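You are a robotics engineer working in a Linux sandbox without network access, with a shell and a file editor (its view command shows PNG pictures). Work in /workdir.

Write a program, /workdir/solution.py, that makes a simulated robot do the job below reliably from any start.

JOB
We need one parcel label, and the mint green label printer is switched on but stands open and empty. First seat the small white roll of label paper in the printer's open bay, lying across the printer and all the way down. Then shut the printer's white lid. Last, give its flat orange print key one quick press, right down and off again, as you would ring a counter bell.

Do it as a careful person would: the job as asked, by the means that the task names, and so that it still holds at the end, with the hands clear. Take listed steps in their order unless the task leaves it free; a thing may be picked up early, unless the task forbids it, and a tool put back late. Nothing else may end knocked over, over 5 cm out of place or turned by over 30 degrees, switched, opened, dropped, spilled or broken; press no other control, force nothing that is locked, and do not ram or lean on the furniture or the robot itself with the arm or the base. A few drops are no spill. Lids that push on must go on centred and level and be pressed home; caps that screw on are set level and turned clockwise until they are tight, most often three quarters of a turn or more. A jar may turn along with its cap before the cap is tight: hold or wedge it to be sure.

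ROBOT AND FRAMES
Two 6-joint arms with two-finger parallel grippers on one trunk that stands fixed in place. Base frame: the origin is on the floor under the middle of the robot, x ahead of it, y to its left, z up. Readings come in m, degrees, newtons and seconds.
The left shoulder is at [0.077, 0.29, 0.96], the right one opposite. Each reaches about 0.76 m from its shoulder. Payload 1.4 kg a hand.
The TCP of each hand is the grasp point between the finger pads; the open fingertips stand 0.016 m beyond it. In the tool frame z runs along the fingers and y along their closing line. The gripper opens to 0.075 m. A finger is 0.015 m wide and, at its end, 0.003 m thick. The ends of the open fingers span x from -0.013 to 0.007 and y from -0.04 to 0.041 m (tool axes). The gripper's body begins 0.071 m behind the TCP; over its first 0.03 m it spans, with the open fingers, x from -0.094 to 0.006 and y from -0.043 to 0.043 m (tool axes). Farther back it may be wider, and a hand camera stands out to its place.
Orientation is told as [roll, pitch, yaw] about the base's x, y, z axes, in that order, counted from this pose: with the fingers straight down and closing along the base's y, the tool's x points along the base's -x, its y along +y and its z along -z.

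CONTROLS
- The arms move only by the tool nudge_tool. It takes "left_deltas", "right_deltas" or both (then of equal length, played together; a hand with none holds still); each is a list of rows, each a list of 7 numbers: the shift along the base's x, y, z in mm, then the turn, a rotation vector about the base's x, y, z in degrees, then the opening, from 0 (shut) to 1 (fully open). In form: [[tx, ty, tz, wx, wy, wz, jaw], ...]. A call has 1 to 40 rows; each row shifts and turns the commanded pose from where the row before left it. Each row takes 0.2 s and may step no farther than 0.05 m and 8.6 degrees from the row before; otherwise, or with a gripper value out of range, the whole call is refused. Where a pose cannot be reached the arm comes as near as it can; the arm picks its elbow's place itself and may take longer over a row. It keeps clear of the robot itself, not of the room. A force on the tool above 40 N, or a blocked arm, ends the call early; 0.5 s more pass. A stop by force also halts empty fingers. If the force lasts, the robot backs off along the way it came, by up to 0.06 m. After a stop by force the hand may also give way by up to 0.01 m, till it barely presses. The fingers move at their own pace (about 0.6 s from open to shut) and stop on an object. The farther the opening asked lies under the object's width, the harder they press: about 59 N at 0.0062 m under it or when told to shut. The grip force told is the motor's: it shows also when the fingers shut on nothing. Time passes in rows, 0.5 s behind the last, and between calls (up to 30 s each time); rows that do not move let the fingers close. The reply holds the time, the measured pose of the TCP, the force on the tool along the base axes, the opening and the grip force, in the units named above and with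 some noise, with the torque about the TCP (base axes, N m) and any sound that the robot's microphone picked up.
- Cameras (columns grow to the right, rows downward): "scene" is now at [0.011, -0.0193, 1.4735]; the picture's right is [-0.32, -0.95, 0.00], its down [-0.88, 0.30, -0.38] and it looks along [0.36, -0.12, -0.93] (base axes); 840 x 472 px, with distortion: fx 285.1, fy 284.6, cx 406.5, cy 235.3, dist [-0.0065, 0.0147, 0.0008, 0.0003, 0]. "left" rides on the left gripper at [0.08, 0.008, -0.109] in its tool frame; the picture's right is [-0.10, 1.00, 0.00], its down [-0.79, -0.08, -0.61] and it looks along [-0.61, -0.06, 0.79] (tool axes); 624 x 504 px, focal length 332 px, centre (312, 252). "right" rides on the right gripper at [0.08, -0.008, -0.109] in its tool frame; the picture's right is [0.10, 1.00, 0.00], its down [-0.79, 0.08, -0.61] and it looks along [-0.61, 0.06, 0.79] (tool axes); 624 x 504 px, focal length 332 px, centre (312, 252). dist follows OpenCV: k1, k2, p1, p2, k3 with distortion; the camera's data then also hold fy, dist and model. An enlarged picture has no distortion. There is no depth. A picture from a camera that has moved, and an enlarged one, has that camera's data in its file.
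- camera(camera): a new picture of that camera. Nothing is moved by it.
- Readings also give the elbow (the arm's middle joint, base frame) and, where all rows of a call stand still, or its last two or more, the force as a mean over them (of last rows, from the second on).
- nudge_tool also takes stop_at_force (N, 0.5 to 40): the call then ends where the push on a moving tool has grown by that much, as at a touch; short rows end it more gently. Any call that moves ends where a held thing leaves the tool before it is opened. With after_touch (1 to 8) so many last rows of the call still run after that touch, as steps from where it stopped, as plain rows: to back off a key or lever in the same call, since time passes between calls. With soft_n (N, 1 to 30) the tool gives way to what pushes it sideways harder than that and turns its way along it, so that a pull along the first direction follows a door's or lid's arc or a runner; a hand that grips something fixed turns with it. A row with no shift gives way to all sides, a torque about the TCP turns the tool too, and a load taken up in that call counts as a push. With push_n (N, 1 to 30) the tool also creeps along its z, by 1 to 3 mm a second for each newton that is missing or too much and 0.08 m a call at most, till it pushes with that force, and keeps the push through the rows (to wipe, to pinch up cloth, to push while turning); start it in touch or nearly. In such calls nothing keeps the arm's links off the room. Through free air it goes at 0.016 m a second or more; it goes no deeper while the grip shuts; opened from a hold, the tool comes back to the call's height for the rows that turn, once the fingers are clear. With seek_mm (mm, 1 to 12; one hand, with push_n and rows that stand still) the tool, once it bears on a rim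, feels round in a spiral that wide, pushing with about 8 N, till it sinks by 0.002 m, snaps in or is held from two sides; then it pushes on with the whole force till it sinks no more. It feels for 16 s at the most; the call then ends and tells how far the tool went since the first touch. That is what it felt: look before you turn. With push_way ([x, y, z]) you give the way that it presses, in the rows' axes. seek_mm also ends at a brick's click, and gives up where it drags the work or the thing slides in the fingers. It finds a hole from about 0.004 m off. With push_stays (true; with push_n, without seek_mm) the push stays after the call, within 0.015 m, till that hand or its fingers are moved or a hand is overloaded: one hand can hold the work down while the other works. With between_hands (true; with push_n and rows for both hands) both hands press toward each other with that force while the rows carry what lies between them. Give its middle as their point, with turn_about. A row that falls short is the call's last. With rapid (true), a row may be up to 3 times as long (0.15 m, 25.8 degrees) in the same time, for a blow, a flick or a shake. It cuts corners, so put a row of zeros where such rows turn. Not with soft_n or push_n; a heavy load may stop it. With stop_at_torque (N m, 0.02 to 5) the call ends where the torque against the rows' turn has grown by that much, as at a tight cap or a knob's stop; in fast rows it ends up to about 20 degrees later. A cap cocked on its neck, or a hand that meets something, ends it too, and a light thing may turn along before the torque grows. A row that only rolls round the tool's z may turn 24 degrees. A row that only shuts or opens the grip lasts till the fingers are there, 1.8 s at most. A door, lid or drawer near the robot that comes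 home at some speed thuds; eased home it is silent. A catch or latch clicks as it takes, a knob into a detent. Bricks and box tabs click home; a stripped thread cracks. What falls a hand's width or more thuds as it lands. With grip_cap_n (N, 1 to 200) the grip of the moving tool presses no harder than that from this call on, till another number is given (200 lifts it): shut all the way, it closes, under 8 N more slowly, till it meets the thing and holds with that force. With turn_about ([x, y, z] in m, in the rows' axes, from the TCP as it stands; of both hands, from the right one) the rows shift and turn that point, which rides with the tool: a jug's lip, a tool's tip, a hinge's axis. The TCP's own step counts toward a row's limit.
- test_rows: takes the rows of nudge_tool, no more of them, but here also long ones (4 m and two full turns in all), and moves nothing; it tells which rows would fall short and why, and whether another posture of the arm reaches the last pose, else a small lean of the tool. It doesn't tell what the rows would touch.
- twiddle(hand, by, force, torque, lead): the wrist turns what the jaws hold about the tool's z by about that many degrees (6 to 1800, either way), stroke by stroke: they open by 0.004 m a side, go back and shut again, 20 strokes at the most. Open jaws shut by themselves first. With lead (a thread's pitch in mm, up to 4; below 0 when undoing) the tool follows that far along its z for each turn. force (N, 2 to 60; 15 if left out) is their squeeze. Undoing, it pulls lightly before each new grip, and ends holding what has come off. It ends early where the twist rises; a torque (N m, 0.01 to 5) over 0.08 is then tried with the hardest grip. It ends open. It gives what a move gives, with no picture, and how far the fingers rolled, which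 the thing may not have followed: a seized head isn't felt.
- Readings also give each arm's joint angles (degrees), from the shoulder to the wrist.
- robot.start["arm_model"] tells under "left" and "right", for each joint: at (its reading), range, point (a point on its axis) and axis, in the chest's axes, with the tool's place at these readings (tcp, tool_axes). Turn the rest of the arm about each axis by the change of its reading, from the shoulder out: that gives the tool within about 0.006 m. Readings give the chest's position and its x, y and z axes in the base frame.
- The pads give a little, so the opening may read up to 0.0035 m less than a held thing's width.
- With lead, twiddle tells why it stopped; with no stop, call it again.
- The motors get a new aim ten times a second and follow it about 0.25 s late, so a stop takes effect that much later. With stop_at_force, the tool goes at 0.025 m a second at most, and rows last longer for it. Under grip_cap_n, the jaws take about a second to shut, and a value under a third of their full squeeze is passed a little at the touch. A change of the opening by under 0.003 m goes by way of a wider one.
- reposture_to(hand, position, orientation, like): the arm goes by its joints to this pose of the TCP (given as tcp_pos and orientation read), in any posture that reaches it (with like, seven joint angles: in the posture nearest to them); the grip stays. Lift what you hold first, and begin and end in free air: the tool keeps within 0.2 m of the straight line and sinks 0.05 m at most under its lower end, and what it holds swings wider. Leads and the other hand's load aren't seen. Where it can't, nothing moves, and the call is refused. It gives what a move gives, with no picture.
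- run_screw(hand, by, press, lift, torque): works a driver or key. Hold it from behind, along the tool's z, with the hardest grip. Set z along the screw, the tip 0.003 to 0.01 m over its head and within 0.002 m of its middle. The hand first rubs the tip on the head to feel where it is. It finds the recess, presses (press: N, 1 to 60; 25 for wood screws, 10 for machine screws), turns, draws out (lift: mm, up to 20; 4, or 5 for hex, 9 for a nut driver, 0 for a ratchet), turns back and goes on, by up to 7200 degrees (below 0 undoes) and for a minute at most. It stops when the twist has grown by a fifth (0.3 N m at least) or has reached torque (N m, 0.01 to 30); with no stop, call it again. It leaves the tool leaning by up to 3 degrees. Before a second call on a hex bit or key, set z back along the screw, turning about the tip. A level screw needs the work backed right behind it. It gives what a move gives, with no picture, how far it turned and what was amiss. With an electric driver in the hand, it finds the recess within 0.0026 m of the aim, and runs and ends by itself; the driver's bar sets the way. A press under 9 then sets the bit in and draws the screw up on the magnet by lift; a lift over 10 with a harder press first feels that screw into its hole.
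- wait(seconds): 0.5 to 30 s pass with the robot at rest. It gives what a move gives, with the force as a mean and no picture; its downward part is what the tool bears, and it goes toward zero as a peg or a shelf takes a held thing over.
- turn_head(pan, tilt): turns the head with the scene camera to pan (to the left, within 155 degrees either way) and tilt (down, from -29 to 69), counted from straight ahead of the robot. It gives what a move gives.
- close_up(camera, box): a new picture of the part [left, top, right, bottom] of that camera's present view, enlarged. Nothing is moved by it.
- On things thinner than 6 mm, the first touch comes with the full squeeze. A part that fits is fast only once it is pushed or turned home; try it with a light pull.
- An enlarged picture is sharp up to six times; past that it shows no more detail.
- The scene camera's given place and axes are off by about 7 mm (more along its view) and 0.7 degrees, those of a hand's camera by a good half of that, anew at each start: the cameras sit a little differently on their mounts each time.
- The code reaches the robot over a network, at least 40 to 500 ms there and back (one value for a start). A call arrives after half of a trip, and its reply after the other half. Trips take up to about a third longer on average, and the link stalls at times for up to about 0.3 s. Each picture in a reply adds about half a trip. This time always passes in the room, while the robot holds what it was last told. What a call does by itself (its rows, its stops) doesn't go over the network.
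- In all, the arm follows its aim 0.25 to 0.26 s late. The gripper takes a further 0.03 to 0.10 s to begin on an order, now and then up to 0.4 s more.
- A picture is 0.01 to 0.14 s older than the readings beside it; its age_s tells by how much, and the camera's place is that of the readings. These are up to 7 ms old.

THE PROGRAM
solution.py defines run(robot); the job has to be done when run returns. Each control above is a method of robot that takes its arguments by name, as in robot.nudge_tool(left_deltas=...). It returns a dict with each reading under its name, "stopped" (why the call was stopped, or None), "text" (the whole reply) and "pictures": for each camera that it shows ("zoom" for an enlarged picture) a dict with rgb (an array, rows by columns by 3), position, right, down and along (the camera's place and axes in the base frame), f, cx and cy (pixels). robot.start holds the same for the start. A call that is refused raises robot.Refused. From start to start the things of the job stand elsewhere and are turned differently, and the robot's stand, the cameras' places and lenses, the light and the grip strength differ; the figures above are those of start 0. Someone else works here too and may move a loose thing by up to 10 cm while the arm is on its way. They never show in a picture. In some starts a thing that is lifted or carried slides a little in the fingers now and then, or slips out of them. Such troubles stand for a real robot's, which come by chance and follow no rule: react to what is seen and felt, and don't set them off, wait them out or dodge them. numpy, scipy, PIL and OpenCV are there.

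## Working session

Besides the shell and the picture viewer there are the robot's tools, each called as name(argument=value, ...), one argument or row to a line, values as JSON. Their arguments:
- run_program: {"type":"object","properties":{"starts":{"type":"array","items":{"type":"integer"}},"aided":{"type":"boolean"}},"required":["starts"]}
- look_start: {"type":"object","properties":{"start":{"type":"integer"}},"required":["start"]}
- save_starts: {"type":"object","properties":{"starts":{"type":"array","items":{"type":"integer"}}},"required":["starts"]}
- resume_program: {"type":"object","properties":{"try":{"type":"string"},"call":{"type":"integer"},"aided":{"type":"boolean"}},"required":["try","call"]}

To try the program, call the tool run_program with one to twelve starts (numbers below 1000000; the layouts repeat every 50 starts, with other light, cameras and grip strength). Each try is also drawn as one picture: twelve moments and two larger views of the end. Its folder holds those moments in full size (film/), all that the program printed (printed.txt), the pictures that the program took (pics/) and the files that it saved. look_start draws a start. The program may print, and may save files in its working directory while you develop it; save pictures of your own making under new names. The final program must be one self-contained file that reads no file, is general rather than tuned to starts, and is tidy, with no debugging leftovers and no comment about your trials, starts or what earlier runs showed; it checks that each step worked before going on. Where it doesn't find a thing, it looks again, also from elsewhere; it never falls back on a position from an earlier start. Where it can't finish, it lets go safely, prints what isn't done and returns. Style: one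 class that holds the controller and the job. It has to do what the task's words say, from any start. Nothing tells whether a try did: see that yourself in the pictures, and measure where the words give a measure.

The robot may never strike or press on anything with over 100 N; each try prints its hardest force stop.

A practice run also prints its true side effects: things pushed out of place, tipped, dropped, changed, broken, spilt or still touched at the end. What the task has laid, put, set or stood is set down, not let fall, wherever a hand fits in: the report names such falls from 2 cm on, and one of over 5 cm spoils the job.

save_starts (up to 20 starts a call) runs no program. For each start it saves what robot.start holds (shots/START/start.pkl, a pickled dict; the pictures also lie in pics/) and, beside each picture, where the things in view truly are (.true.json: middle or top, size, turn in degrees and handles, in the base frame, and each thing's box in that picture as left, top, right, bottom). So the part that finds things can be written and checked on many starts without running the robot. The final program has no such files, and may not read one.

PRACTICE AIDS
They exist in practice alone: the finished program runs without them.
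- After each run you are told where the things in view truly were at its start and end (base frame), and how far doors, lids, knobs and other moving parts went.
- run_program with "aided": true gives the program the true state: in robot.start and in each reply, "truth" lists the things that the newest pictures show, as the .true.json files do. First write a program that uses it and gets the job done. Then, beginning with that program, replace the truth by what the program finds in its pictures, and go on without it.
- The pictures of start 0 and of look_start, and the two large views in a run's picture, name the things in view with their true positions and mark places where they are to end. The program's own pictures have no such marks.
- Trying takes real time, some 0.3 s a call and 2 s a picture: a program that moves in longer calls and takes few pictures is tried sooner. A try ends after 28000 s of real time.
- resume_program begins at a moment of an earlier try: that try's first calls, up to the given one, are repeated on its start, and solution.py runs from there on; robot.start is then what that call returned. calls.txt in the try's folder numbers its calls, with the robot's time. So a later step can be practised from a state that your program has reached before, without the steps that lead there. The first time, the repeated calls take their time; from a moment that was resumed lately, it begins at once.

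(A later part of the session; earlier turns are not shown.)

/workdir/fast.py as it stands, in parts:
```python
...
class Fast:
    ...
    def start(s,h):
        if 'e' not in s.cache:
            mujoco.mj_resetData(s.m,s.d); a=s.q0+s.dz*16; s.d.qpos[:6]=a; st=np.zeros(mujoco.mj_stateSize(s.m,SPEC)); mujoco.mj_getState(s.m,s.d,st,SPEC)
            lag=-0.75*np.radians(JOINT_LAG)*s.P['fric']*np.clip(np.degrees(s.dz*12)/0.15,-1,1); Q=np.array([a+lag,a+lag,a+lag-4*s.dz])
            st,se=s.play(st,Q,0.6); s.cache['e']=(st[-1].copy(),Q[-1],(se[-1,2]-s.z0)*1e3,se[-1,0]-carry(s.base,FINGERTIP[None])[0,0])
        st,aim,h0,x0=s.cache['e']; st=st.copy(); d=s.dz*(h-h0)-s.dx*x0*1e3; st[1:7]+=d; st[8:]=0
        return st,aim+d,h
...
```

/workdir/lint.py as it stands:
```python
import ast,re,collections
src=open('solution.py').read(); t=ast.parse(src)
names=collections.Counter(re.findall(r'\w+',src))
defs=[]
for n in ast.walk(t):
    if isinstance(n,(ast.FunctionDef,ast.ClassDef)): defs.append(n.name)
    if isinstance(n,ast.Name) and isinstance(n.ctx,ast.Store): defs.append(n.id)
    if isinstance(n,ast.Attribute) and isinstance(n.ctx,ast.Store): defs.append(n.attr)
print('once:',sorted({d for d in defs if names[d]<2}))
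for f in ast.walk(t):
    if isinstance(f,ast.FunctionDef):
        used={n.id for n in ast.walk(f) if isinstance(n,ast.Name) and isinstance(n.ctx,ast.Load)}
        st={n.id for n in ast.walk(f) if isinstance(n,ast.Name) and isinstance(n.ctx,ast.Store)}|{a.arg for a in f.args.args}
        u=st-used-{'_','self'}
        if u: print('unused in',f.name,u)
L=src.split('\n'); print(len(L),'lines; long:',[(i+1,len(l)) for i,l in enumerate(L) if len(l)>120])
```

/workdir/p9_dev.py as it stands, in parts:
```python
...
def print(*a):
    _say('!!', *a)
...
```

View /workdir/v/072_tray.png

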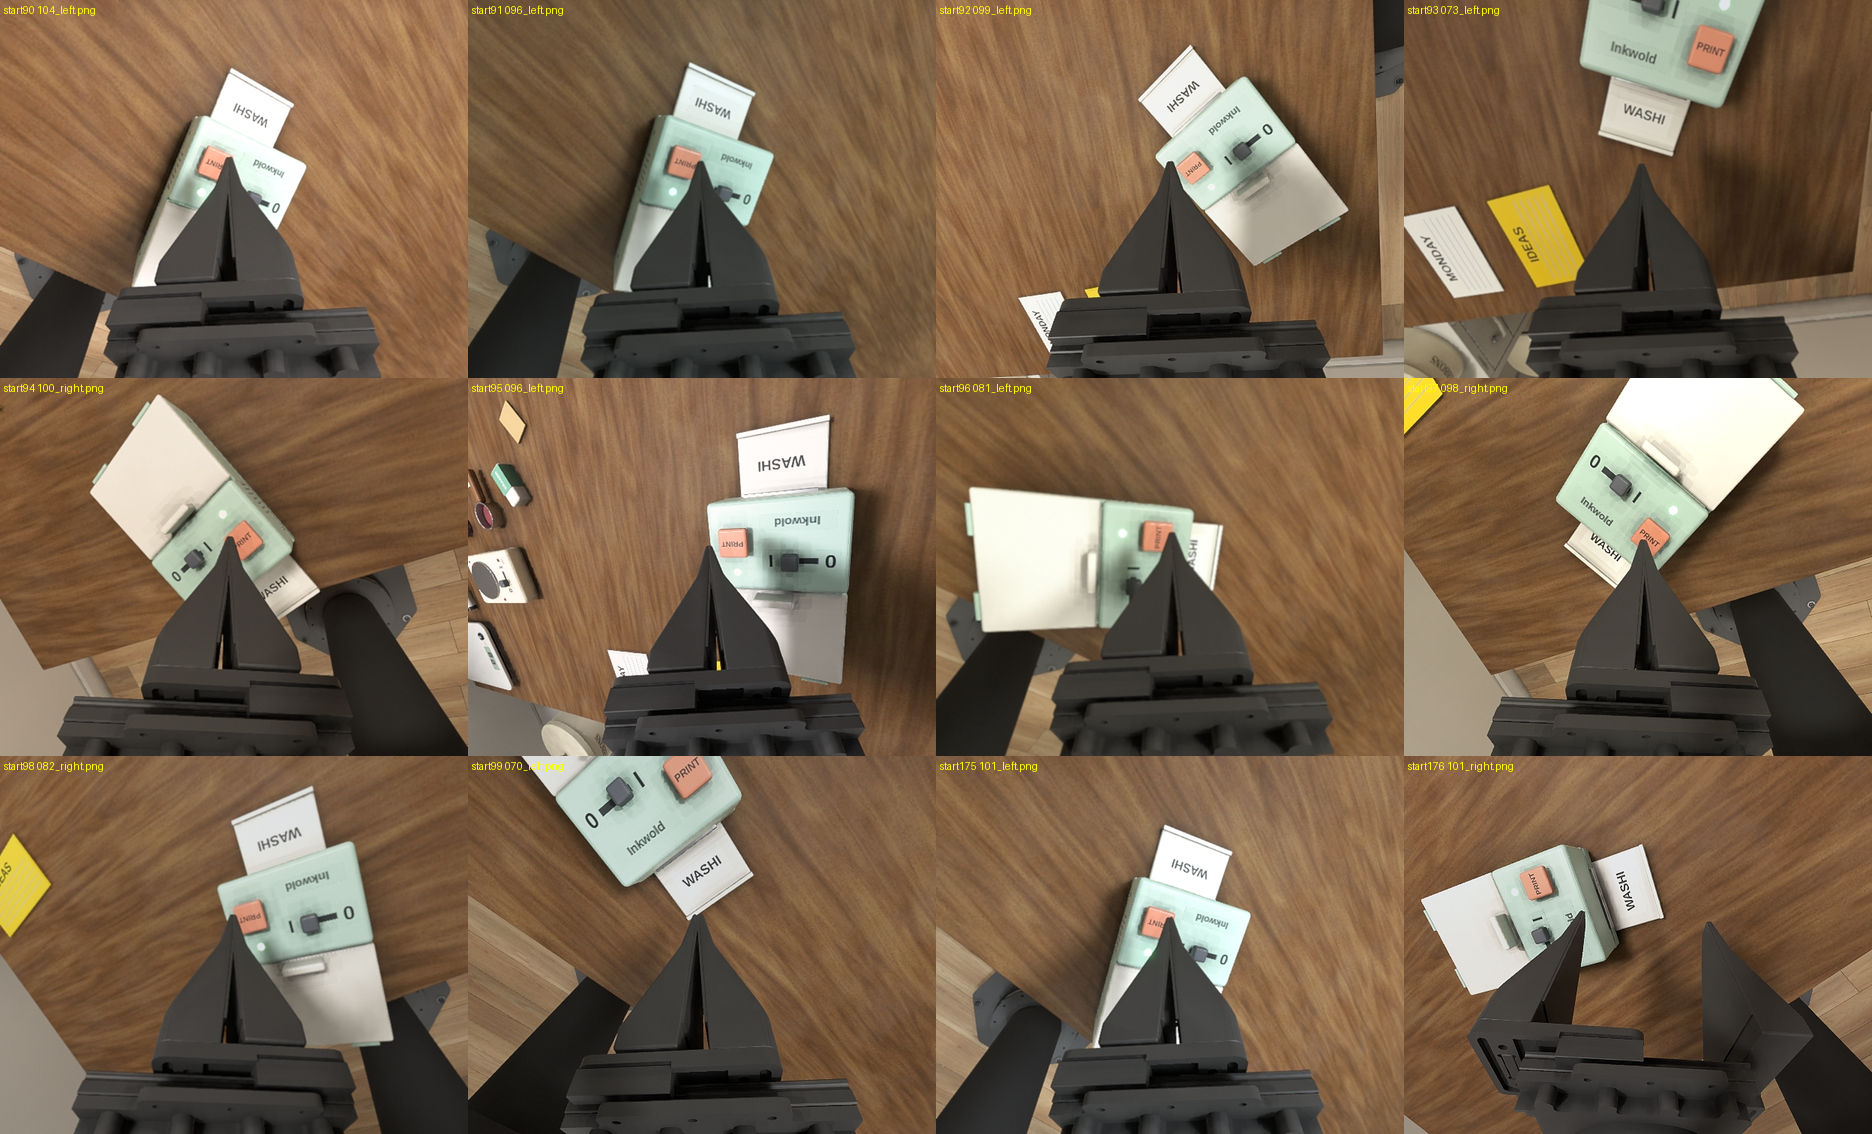

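View /workdir/v/072_seat.png

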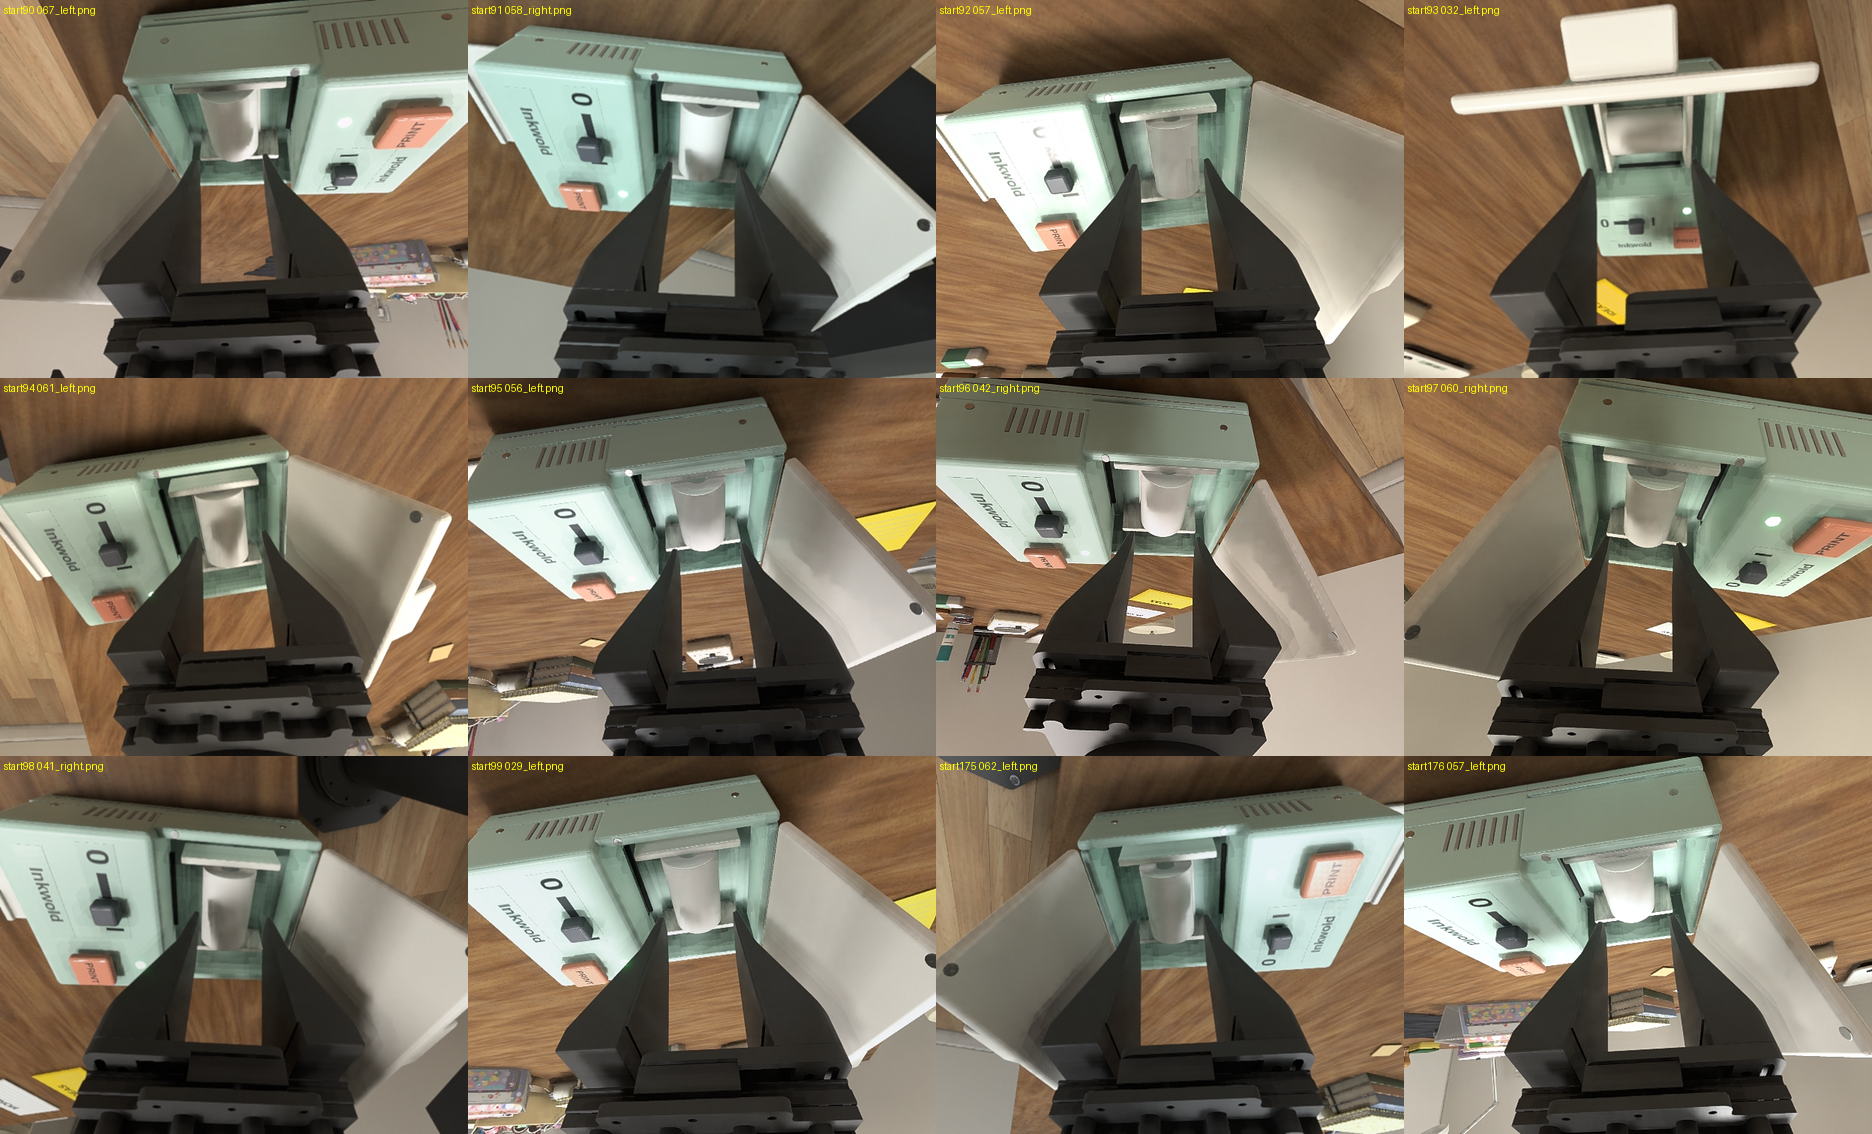

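```bash
cd /workdir && cat mkdev.sh; for f in xs.py xh.py xg.py xd.py xb.py xr.py; do echo "#### $f $(stat -c %y $f | cut -c12-19)"; head -c 1800 $f; done; ls -lt --time-style=+%H:%M toy*.py | head -12
```

```text
cd /workdir; cat p[1-6]_*.py p9_dev.py $1 > solution.py; python3 -c "import ast;ast.parse(open('solution.py').read())"
#### xs.py 14:12:54
def run(robot):
    job = LabelJob(_Robot(robot))
    job.holder, job.grip = 'right', GRIPS[45][0]; job.opening['right'] = 0
    job.printer = pose((0.6289, 0.0454, 0.763), turn(Z, 124.2))
    try:
        job.let_go('right')
        job.withdraw()
        job.survey()
    finally:
        _print('\n'.join(_lines))
#### xh.py 05:19:26

def _taps(self, hand, plan, variants, reps):
    def above(height): return self.printer @ shifted(plan.pose, height * Z)
    def height(): return carry(inverse(self.printer) @ self.tool(hand), hand_points(self.opening[hand]))[:, 2].min() - KEY[2]
    def rows(stroke, drop, v={}):
        heights, forces = np.transpose(stroke)[:2]; tool = self.tool(hand); lv = levers(hand, tool)
        heights = heights * MM - drop; czz = (lv ** 2 / JOINT_STIFFNESS).sum()
        wl = np.degrees(lv / JOINT_STIFFNESS) * (np.arange(6) > 2)
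        q = joints_for(hand, tool); d = np.diff(carry(tool_at(hand, np.array([q, q + 0.1 * wl])), FINGERTIP[None])[:, 0], axis=0)[0]
        side = unit(d * (1, 1, 0))
        if v.get('along'):
            forces = forces + np.maximum(-heights, 0) / czz; heights = np.maximum(heights, 0)
        drag = np.array(v.get('drag', [0] * len(stroke))) * MM
        leads = np.outer(forces, np.degrees(lv / JOINT_STIFFNESS))
        return tool_at(hand, joints_for(hand, shifted(lifted(self.aim[hand], heights), np.outer(drag, side))) + leads)
    res = {k: '' for k in variants}
    self.set_opening(hand, 0); self.travel(hand, above(TAP_LOOKS[0])); self.look(hand)
    for rep in range(reps):
        for i, (name, v) in enumerate(variants.items()):
            off = (-1.5, 0, 1.5)[rep % 3] * MM
            try:
                self.opening[hand] = v.get('open', 0)
                self.move(hand, above(0.024)); self.move(hand, above(0.012))
                if i == 0 and rep % 5 == 0: self.look(hand)
                start = v.get('start', 6.5) * MM
                for _ in range(4):
                    if height() + off > start + 0.002: self.follow(hand, rows([(max(start - height() - off, -0.004) / MM, 0)], 0))
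                h = height() + off; c = self.clicks
    #### xg.py 08:23:53

V1 = [(-.5,0),(-2,1),(-2.5,3),(-2.5,5.5),(8,-3),(25,-1)]
def _place(hand, printer, rot, opening=0.0):
    points = hand_points(opening); ends = carry(pose(rotation=rot), points[points[:, 2] > 0.012])
    w = np.exp((ends[:, 2:].min() - ends[:, 2:]) / 0.001)
    return pose(KEY - (w * ends).sum(0) / w.sum(), rot)
def _rot(hand, printer, pitch, sideways, roll):
    out = carry(printer, KEY[None])[0] - arm_base(hand)
    return printer[:3, :3].T @ turn(Z, np.degrees(np.arctan2(out[1], out[0]))) @ turn(Y, -pitch) @ turn(X, sideways) @ turn(Z, roll) @ DOWN
def _send(self, hand, poses, **o):
    rows = []; k = 2.9 if o.get('rapid') else 1
    for corner in poses:
        for target in between(self.aim[hand], corner, 0.049 * k, 8.4 * k):
            shift, spin = target[:3, 3] - self.aim[hand][:3, 3], turn_vector(target[:3, :3] @ self.aim[hand][:3, :3].T)
            rows.append([*(shift / MM).tolist(), *spin.tolist(), float(self.opening[hand] / FULL_OPENING)]); self.aim[hand] = target
    t = self.reading['time_s']
    self.reading = self.robot.nudge_tool(**{f"{hand}_deltas": rows}, **o)
    _LOG.append(dict(kind='tap', hand=hand, rows=rows, reading={k: v for k, v in self.reading.items() if k not in ('pictures', 'truth')}))
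    if self.reading["stopped"] or "out of reach" in self.reading["text"]:
        self.aim[hand] = self.tool(hand)
        if 'after_touch' not in o: raise Setback("stopped")
def _taps(self, hand, rot, variants, reps):
    def height(): return carry(inverse(self.printer) @ self.tool(hand), hand_points(self.opening[hand]))[:, 2].min() - KEY[2]
    def rows(stroke, drop, v={}):
        T = np.transpose(stroke); heights, forces = T[:2]; tool = self.tool(hand); lv = levers(hand, tool)
        leads = np.outer(forces, np.degrees(lv / JOINT_STIFFNESS) * np.wher#### xd.py 13:20:13
import os as _os
_rows0 = LabelJob.rows
_rng = np.random.default_rng(int.from_bytes(_os.urandom(4), 'little'))
_D = [_rng.uniform(0.005, 0.06)]; ROUNDS = 9
def _rows(self, hand, poses):
    out = []
    for p in poses:
        if _D and hand == self.holder and any(l.startswith('== seat') for l in _lines):
            at = (inverse(self.printer) @ p @ self.grip)[:3, 3]
            if np.linalg.norm(at[:2]) < _D[0] or (_D[0] > 0.04 and 0 < at[0] < 0.15 and abs(at[1]) < 0.035):
                _D.clear(); self.opening[hand] = width(self.grip) + 0.012; _say('!! DROP', (at * 1e3).round())
        out += _rows0(self, hand, [p])
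    return out
LabelJob.rows = _rows
#### xb.py 08:45:52
def _planB(hand, printer, limit=40):
    rotations = printer[:3, :3].T @ leanings(hand, carry(printer, KEY[None])[0])
    points = hand_points(0)
    ends = carry(pose(rotation=rotations), points[points[:, 2] > 0.012])
    weights = np.exp((ends[..., 2:].min(1, keepdims=True) - ends[..., 2:]) / 0.001)
    tools = pose(KEY - (weights * ends).sum(1) / weights.sum(1), rotations)
    elbow = joints_for(hand, printer @ tools)[:, 2]
    lean = np.degrees(np.arccos(-rotations[:, 2, 2].clip(-1, 1)))
    costs = strain(hand, printer @ lifted(tools, np.r_[-0.01, TAP_LOOKS])) + (np.maximum(lean - 14, 0) / 12) ** 2
    costs += (np.maximum(55 - elbow, 0) / 8) ** 2 + 3 * (np.maximum(0.22 - np.abs(rotations[:, 2, 0]), 0) / 0.22) ** 2
    costs += (np.abs(levers(hand, printer @ tools)[:, 1]) / 0.6) ** 2
    best, cost = cheapest(costs, lambda chosen: tightness(np.minimum(
        *clearance(tools[chosen], points[points[:, 2] < 0], pose(), printer_boxes(0))), 0.004, 0.014), limit)
    return Plan() if best is None else Plan(cost, hand, tools[best])
#### xr.py 14:02:51
_letgo0 = LabelJob.let_go
def _letgo(self, hand):
    tool = inverse(self.printer) @ self.tool(hand)
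    if np.linalg.norm(tool[:2, 3]) < 0.04:
        pts = hand_points(width(self.grip) + RELEASE_PLAY); pts = pts[pts[:, 2] <= 0.004]
        loc = carry(tool, pts); b = printer_boxes(LID_OPEN)
        out = []
        for name, i in (('head', 1), ('w+', 2), ('w-', 3), ('lid', 13)):
            d = distance_to(Boxes(*(c[i:i + 1] for c in b)), loc); out.append(f'{name} {d.min() * 1e3:.1f} @{pts[d.argmin()] * 1e3}')
        _say('RELEASE', tool[:3, 3] * 1e3, 'z', tool[:3, 2] * 100, *out)
    _letgo0(self, hand)
LabelJob.let_go = _letgo
-rw-r--r-- 1 agent agent 1343 07:18 toy10.py
-rw-r--r-- 1 agent agent 1531 07:18 toy9.py
-rw-r--r-- 1 agent agent 1662 07:09 toy8.py
-rw-r--r-- 1 agent agent  501 07:08 toy7.py
-rw-r--r-- 1 agent agent 6313 07:07 toy.py
-rw-r--r-- 1 agent agent 1250 06:58 toy6.py
-rw-r--r-- 1 agent agent  978 06:58 toy5.py
-rw-r--r-- 1 agent agent 1895 06:49 toy4.py
-rw-r--r-- 1 agent agent  454 06:48 toy3.py
-rw-r--r-- 1 agent agent 1203 06:40 toy2.py
```

```bash
cd /workdir && cat toy10.py | head -120; head -c 1500 t10_0.txt
```

```text
from toy9 import *
CASES=[(0.63,(32,15,90)),(0.55,(24,15,90))]
SIMS=[(Fast(e[2],*c),e) for c in CASES for e in E]
def rows_of(x,mode):
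    n=(len(x)-1)//(3 if mode else 2); r=np.zeros((n+1,4)); r[:n,1:(4 if mode else 3)]=x[1:].reshape(n,-1); r[n]=(0,25,-1,0); return r
def evaluate(x,mode,offs=(-2.5,0,2.5),detail=False):
    rows=rows_of(x,mode); start=4.5+abs(x[0]); T=[]
    for i,(S,e) in enumerate(SIMS):
        for o in offs:
            v,t,F,peak,n=S.tap(rows,o+e[2]['bias'],start,tail=0.05); T.append((prob(v,e[1]),t,F,peak,n))
    T=np.array(T)
    if detail: return T.mean(0),T.min(0),T.max(0)
    return np.log(T[:,0].mean()+0.002)+3*np.maximum(1.0-T[:,2],0).mean()+10*np.maximum(T[:,1]-0.72,0).mean()+3*(T[:,4]!=1).mean()+0.2*np.maximum(T[:,3]-15,0).mean()
if __name__=='__main__':
    mode=int(sys.argv[1]); rng=np.random.default_rng(mode)
    base=np.array([(2,0,0),(-2,0,0),(-4,0.7,0),(-4,2,0),(-4,4,0),(-1,0,0),(8,-2,0)],float)[:,:(3 if mode else 2)]
    x=np.r_[1,base.ravel()]; sd=np.r_[1,np.tile([1.5,0.4,1.0][:base.shape[1]],len(base))]
    print(evaluate(x,mode,detail=True))
    x,g=cma(lambda x:evaluate(x,mode),x,sd,float(sys.argv[2]),rng)
    print(g,4.5+abs(x[0]));print(rows_of(x,mode).round(1)[:,1:].tolist());print(evaluate(x,mode,np.linspace(-3,3,7),detail=True)); pickle.dump(x,open(f'toy10_{mode}.pkl','wb'))
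(array([0.0998, 0.837 , 2.5718, 2.6992, 1.    ]), array([0.0017, 0.672 , 1.7688, 1.8085, 1.    ]), array([0.2501, 1.032 , 3.4023, 3.5657, 1.    ]))
274 4.906409257274012
[[-3.0, -0.6, 0.0], [-1.1, -0.1, 0.0], [-3.8, 0.2, 0.0], [-5.4, 0.5, 0.0], [-5.9, 2.0, 0.0], [4.3, 0.1, 0.0], [11.3, -1.4, 0.0], [25.0, -1.0, 0.0]]
(array([0.0021, 0.5762, 1.4697, 1.5598, 1.    ]), array([0.0001, 0.418 , 0.5877, 0.7974, 1.    ]), array([0.0059, 0.956 , 2.2088, 2.2546, 1.    ]))
```

```bash
cd /workdir && cmp solution.py bak/final_s12.py && cat > solution.py <<'EOF'
def run(robot):
    print(robot.start["text"])
EOF
```

```text
(no output)
```

resume_program(
  try="072_start176",
  call=76,
  aided=true,
)

```text
start 176: the program ran to its end; ended at 115 s after 0 calls; force stops 0; side effects: none; picture: runs/073_start176/film.png
truly, at the start (base frame, m): thermal label roll middle [0.547, -0.177, 0.766], turned 27.0 degrees; printer roll bay top [0.614, 0.094, 0.762], turned -27.0 degrees; printer roll lid middle [0.638, 0.142, 0.846], turned to 105.0 degrees (shut 0.0, open 105.0); print key middle [0.603, 0.013, 0.813], slid to -0.0 (shut 0.0, open 0.002); printer power switch middle [0.575, 0.045, 0.813], slid to 0.012 (shut 0.0, open 0.012); label printer middle [0.587, 0.042, 0.779], turned -27.0 degrees
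truly, at the end (base frame, m): thermal label roll middle [0.613, 0.095, 0.778], turned -27.0 degrees; printer roll bay top [0.614, 0.095, 0.762], turned -27.0 degrees; printer roll lid middle [0.614, 0.096, 0.802], turned to -0.0 degrees (shut 0.0, open 105.0); print key middle [0.603, 0.013, 0.814], slid to -0.0 (shut 0.0, open 0.002); printer power switch middle [0.575, 0.045, 0.813], slid to 0.012 (shut 0.0, open 0.012); label printer middle [0.587, 0.042, 0.779], turned -27.0 degrees; cardboard offcut middle [0.88, -0.01, 0.752], turned -60.0 degrees; block eraser middle [0.92, 0.06, 0.759], turned -70.0 degrees; index card middle [0.69, 0.39, 0.751], turned -87.0 degrees; sealing wax cup middle [1.0, 0.066, 0.759], turned -90.0 degrees; lilac sticker pack middle [0.811, -0.332, 0.769], turned -135.0 degrees; night sticker pack middle [0.814, -0.335, 0.771], turned -135.0 degrees; moon sticker pack middle [0.839, -0.322, 0.775], turned -135.0 degrees; tulip sticker pack middle [0.816, -0.342, 0.776], turned -135.0 degrees; rosebud sticker pack middle [0.815, -0.347, 0.777], turned -135.0 degrees; wax warmer switch middle [0.99, 0.196, 0.783], slid to 0.0 (shut 0.0, open 0.012)
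truly, parts that move: printer roll lid turns from 0 (shut) to 105 (open) degrees: 105 at the start, -0 to 105 on the way, -0 at the end; print key slides from 0 (shut) to 2 (open) mm: -0 at the start, -0 to -0 on the way, -0 at the end; printer power switch slides from 0 (shut) to 12 (open) mm: 12 at the start, 12 to 12 on the way, 12 at the end; wax warmer switch slides from 0 (shut) to 12 (open) mm: 0 at the start, 0 to 0 on the way, 0 at the end
time_s: 115.0
left_tcp_pos: [0.5985, 0.0109, 0.8475]
left_orientation: [30.3, 8.0, -131.1]
left_ft_force: [-2.2, 1.1, -2.5]
left_torque: [0.0, -0.06, 0.01]
left_opening: 0.0003
left_finger_force: 0.1
left_joint angles: [33.0, 54.6, 0.0, 64.3, 30.0, 92.8, -101.0]
left_elbow: [0.2594, 0.1686, 1.1133]
right_tcp_pos: [0.2514, -0.4395, 1.0013]
right_orientation: [-0.2, 0.1, 0.2]
right_ft_force: [0.2, -0.1, -1.0]
right_torque: [-0.04, 0.02, -0.02]
right_opening: 0.0748
right_finger_force: 0.1
right_joint angles: [-30.5, 0.4, 0.0, 99.3, 80.2, 90.2, -30.7]
right_elbow: [0.0794, -0.3116, 1.2224]
left joints allow a turn about the tool's z of: [10.0, -90.0]
chest position: [-0.0002, -0.0001, 0.9599]
chest axes: [[1.0, 0.0, 0.0], [0.0, 1.0, 0.0], [0.0, 0.0, 1.0]]
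head pan, tilt: [0.0, 55.0]
heard: click, click
```

```bash
cd /workdir && cp bak/final_s12.py solution.py && cat xg.py | sed -n 20,80p
```

```text
        self.aim[hand] = self.tool(hand)
        if 'after_touch' not in o: raise Setback("stopped")
def _taps(self, hand, rot, variants, reps):
    def height(): return carry(inverse(self.printer) @ self.tool(hand), hand_points(self.opening[hand]))[:, 2].min() - KEY[2]
    def rows(stroke, drop, v={}):
        T = np.transpose(stroke); heights, forces = T[:2]; tool = self.tool(hand); lv = levers(hand, tool)
        leads = np.outer(forces, np.degrees(lv / JOINT_STIFFNESS) * np.where(np.arange(6) > 2, v.get('wl', 1), v.get('al', 1)))
        aims = lifted(self.aim[hand], heights * MM - drop)
        if len(T) > 2: aims = shifted(aims, np.outer(T[2] * MM, -inward(hand, tool)))
        return tool_at(hand, joints_for(hand, aims) + leads)
    res = {k: '' for k in variants}
    self.set_opening(hand, 0); self.travel(hand, self.printer @ shifted(_place(hand, self.printer, rot), 0.04 * Z)); self.look(hand)
    for rep in range(reps):
        for i, (name, v) in enumerate(variants.items()):
            off = (v['off'] if 'off' in v else (-1.5, 0, 1.5)[rep % 3]) * MM
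            self.opening[hand] = v.get('open', 0) * MM
            out = -inward(hand, self.tool(hand)); a, b = v.get('at', (0, 0))
            base = _place(hand, self.printer, rot, self.opening[hand])
            def above(h): return shifted(self.printer @ shifted(base, h * Z), (a * out + b * np.cross(Z, out)) * MM)
            try:
                self.move(hand, above(0.024))
                if i == 0 and rep % 5 == 0: self.move(hand, above(0.012)); self.look(hand); self.move(hand, above(0.024))
                self.move(hand, above(0.012))
                start = v.get('start', 6.5) * MM
                for _ in range(4):
                    if height() + off > start + 0.002: self.follow(hand, rows([(max(start - height() - off, -0.004) / MM, 0)], 0))
                h = height() + off
                if 'fn' in v: n = v['fn'](self, hand, h, rows, v)
                else:
                    R = v.get('rows', V1); pre = [(h / 2 / MM, 0, 0)[:len(R[0])]] * v.get('pre', 1)
                    _send(self, hand, rows(pre + R, h, v), **v.get('o', {})); n = self.reading['text'].count('click')
                res[name] += str(n).replace('1', '.')
            except Setback:
                res[name] += 'S'; self.lift(hand)
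    self.move(hand, shifted(self.tool(hand), 0.02 * Z))
    lv = levers(hand, self.tool(hand))
    _print(hand[0], 'lean', round(np.degrees(np.arccos(-rot[2, 2]))), 'xz', round(rot[2, 0], 2), 'yz', round(rot[2, 1], 2), 'e', round(joints_for(hand, self.tool(hand))[2]), 'lev', np.round(lv[1:] * 1e3).astype(int), f'n{reps}', *[f'{k}:{v.replace(".", "")}' for k, v in res.items()])
def _run(self):
    self.park_both(); self.survey(); self.seated = True
    for _ in range(3):
        if self.lid > 4: self.attempt(self.shut_lid); self.withdraw(); self.survey()
    _experiment(self)
LabelJob.run = _run
def _go(self, variants, reps, posture=None, hand=None):
    hand = hand or best_plan(plan_tap, self.handicaps('key'), self.printer).hand
    get = lambda: plan_tap(hand, self.printer).pose[:3, :3] if posture is None else _rot(hand, self.printer, *posture)
    tool = _place(hand, self.printer, get())
    if joint_room(hand, self.printer @ lifted(tool, np.r_[-0.01, TAP_LOOKS])).min() < 2: return _print(posture, 'no')
    self.sight_printer(hand, self.printer @ shifted(tool, TAP_LOOKS[0] * Z))
    if posture: _print(posture, end=' ')
    _taps(self, hand, get(), variants, reps)
TA = [(-3.0,-0.6),(-1.1,-0.1),(-3.8,0.2),(-5.4,0.5),(-5.9,2.0),(4.3,0.1),(11.3,-1.4),(25,-1)]
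TB = [(-1.9,-1.4,2.4),(-2.0,-0.3,1.8),(0.7,0.5,4.2),(-3.7,1.1,3.6),(0,2.4,0.8),(11,-1.2,0.1),(11.9,-3.3,-1),(25,-1,0)]
def _stroke(self, hand, h, R):
    "R rows: (height mm over the key by the arm or None to stay, N down, N inward, mm down by the wrist alone)"
    t = self.tool(hand); out = -inward(hand, t); A = np.array([-Z, -out]); q = joints_for(hand, t)
    J = A @ (carry(tool_at(hand, q + 0.01 * np.eye(6)), FINGERTIP[None])[:, 0] - carry(tool_at(hand, q), FINGERTIP[None])[0]).T / np.radians(0.01)
    H = np.array([0 if r[0] is None else r[0] * MM - h for r in R]); R = np.array([(list(r) + [0, 0])[1:4] for r in R], float)
    W = J[0] * (np.arange(6) > 2); W = W / (W @ W)
    return tool_at(hand, joints_for(hand, lifted(self.aim[hand], H)) + np.degrees(R[:, :2] @ J / JOINT_STIFFNESS + np.outer(R[:, 2] * MM, W)))
def _two(land, release, split=True, **k):
```

```bash
cd /workdir && cmp solution.py bak/final_s12.py && cmp solution.py runs/072_start176/solution.py && cmp solution.py runs/071_start40/solution.py && python3 lint.py && grep -nE "open\(|pickle|truth|import " solution.py; for d in runs/07[012]_start*; do t=$(cat $d/printed.txt 2>/dev/null | tr '\n' '|'); [ -n "$t" ] && echo "${d#runs/}: $t"; done
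```

```text
once: ['__init__']
1532 lines; long: []
7:from collections import Counter, namedtuple
9:import cv2
10:import numpy as np
11:from scipy.spatial.transform import Rotation
070_start219: Setback: the printer is not where it was.|
070_start221: Setback: the roll is not where it was.|
070_start223: Setback: the roll is not where it was.|
070_start225: Setback: the roll is not where it was.|Setback: the arm was stopped on its way.|Setback: there is no place to lay the roll.|
070_start230: Setback: the roll is not where it was.|
070_start232: Setback: the printer is not where it was.|
071_start42: Setback: the arm was stopped on its way.|
071_start43: Setback: the roll is not where it was.|
072_start176: The print key clicked more than once: it may have bounced.|
072_start91: Setback: the roll is not where it was.|
072_start96: Setback: the roll is not where it was.|
072_start97: Setback: the roll does not go in between its guides.|
072_start98: Setback: the roll is not where it was.|
```

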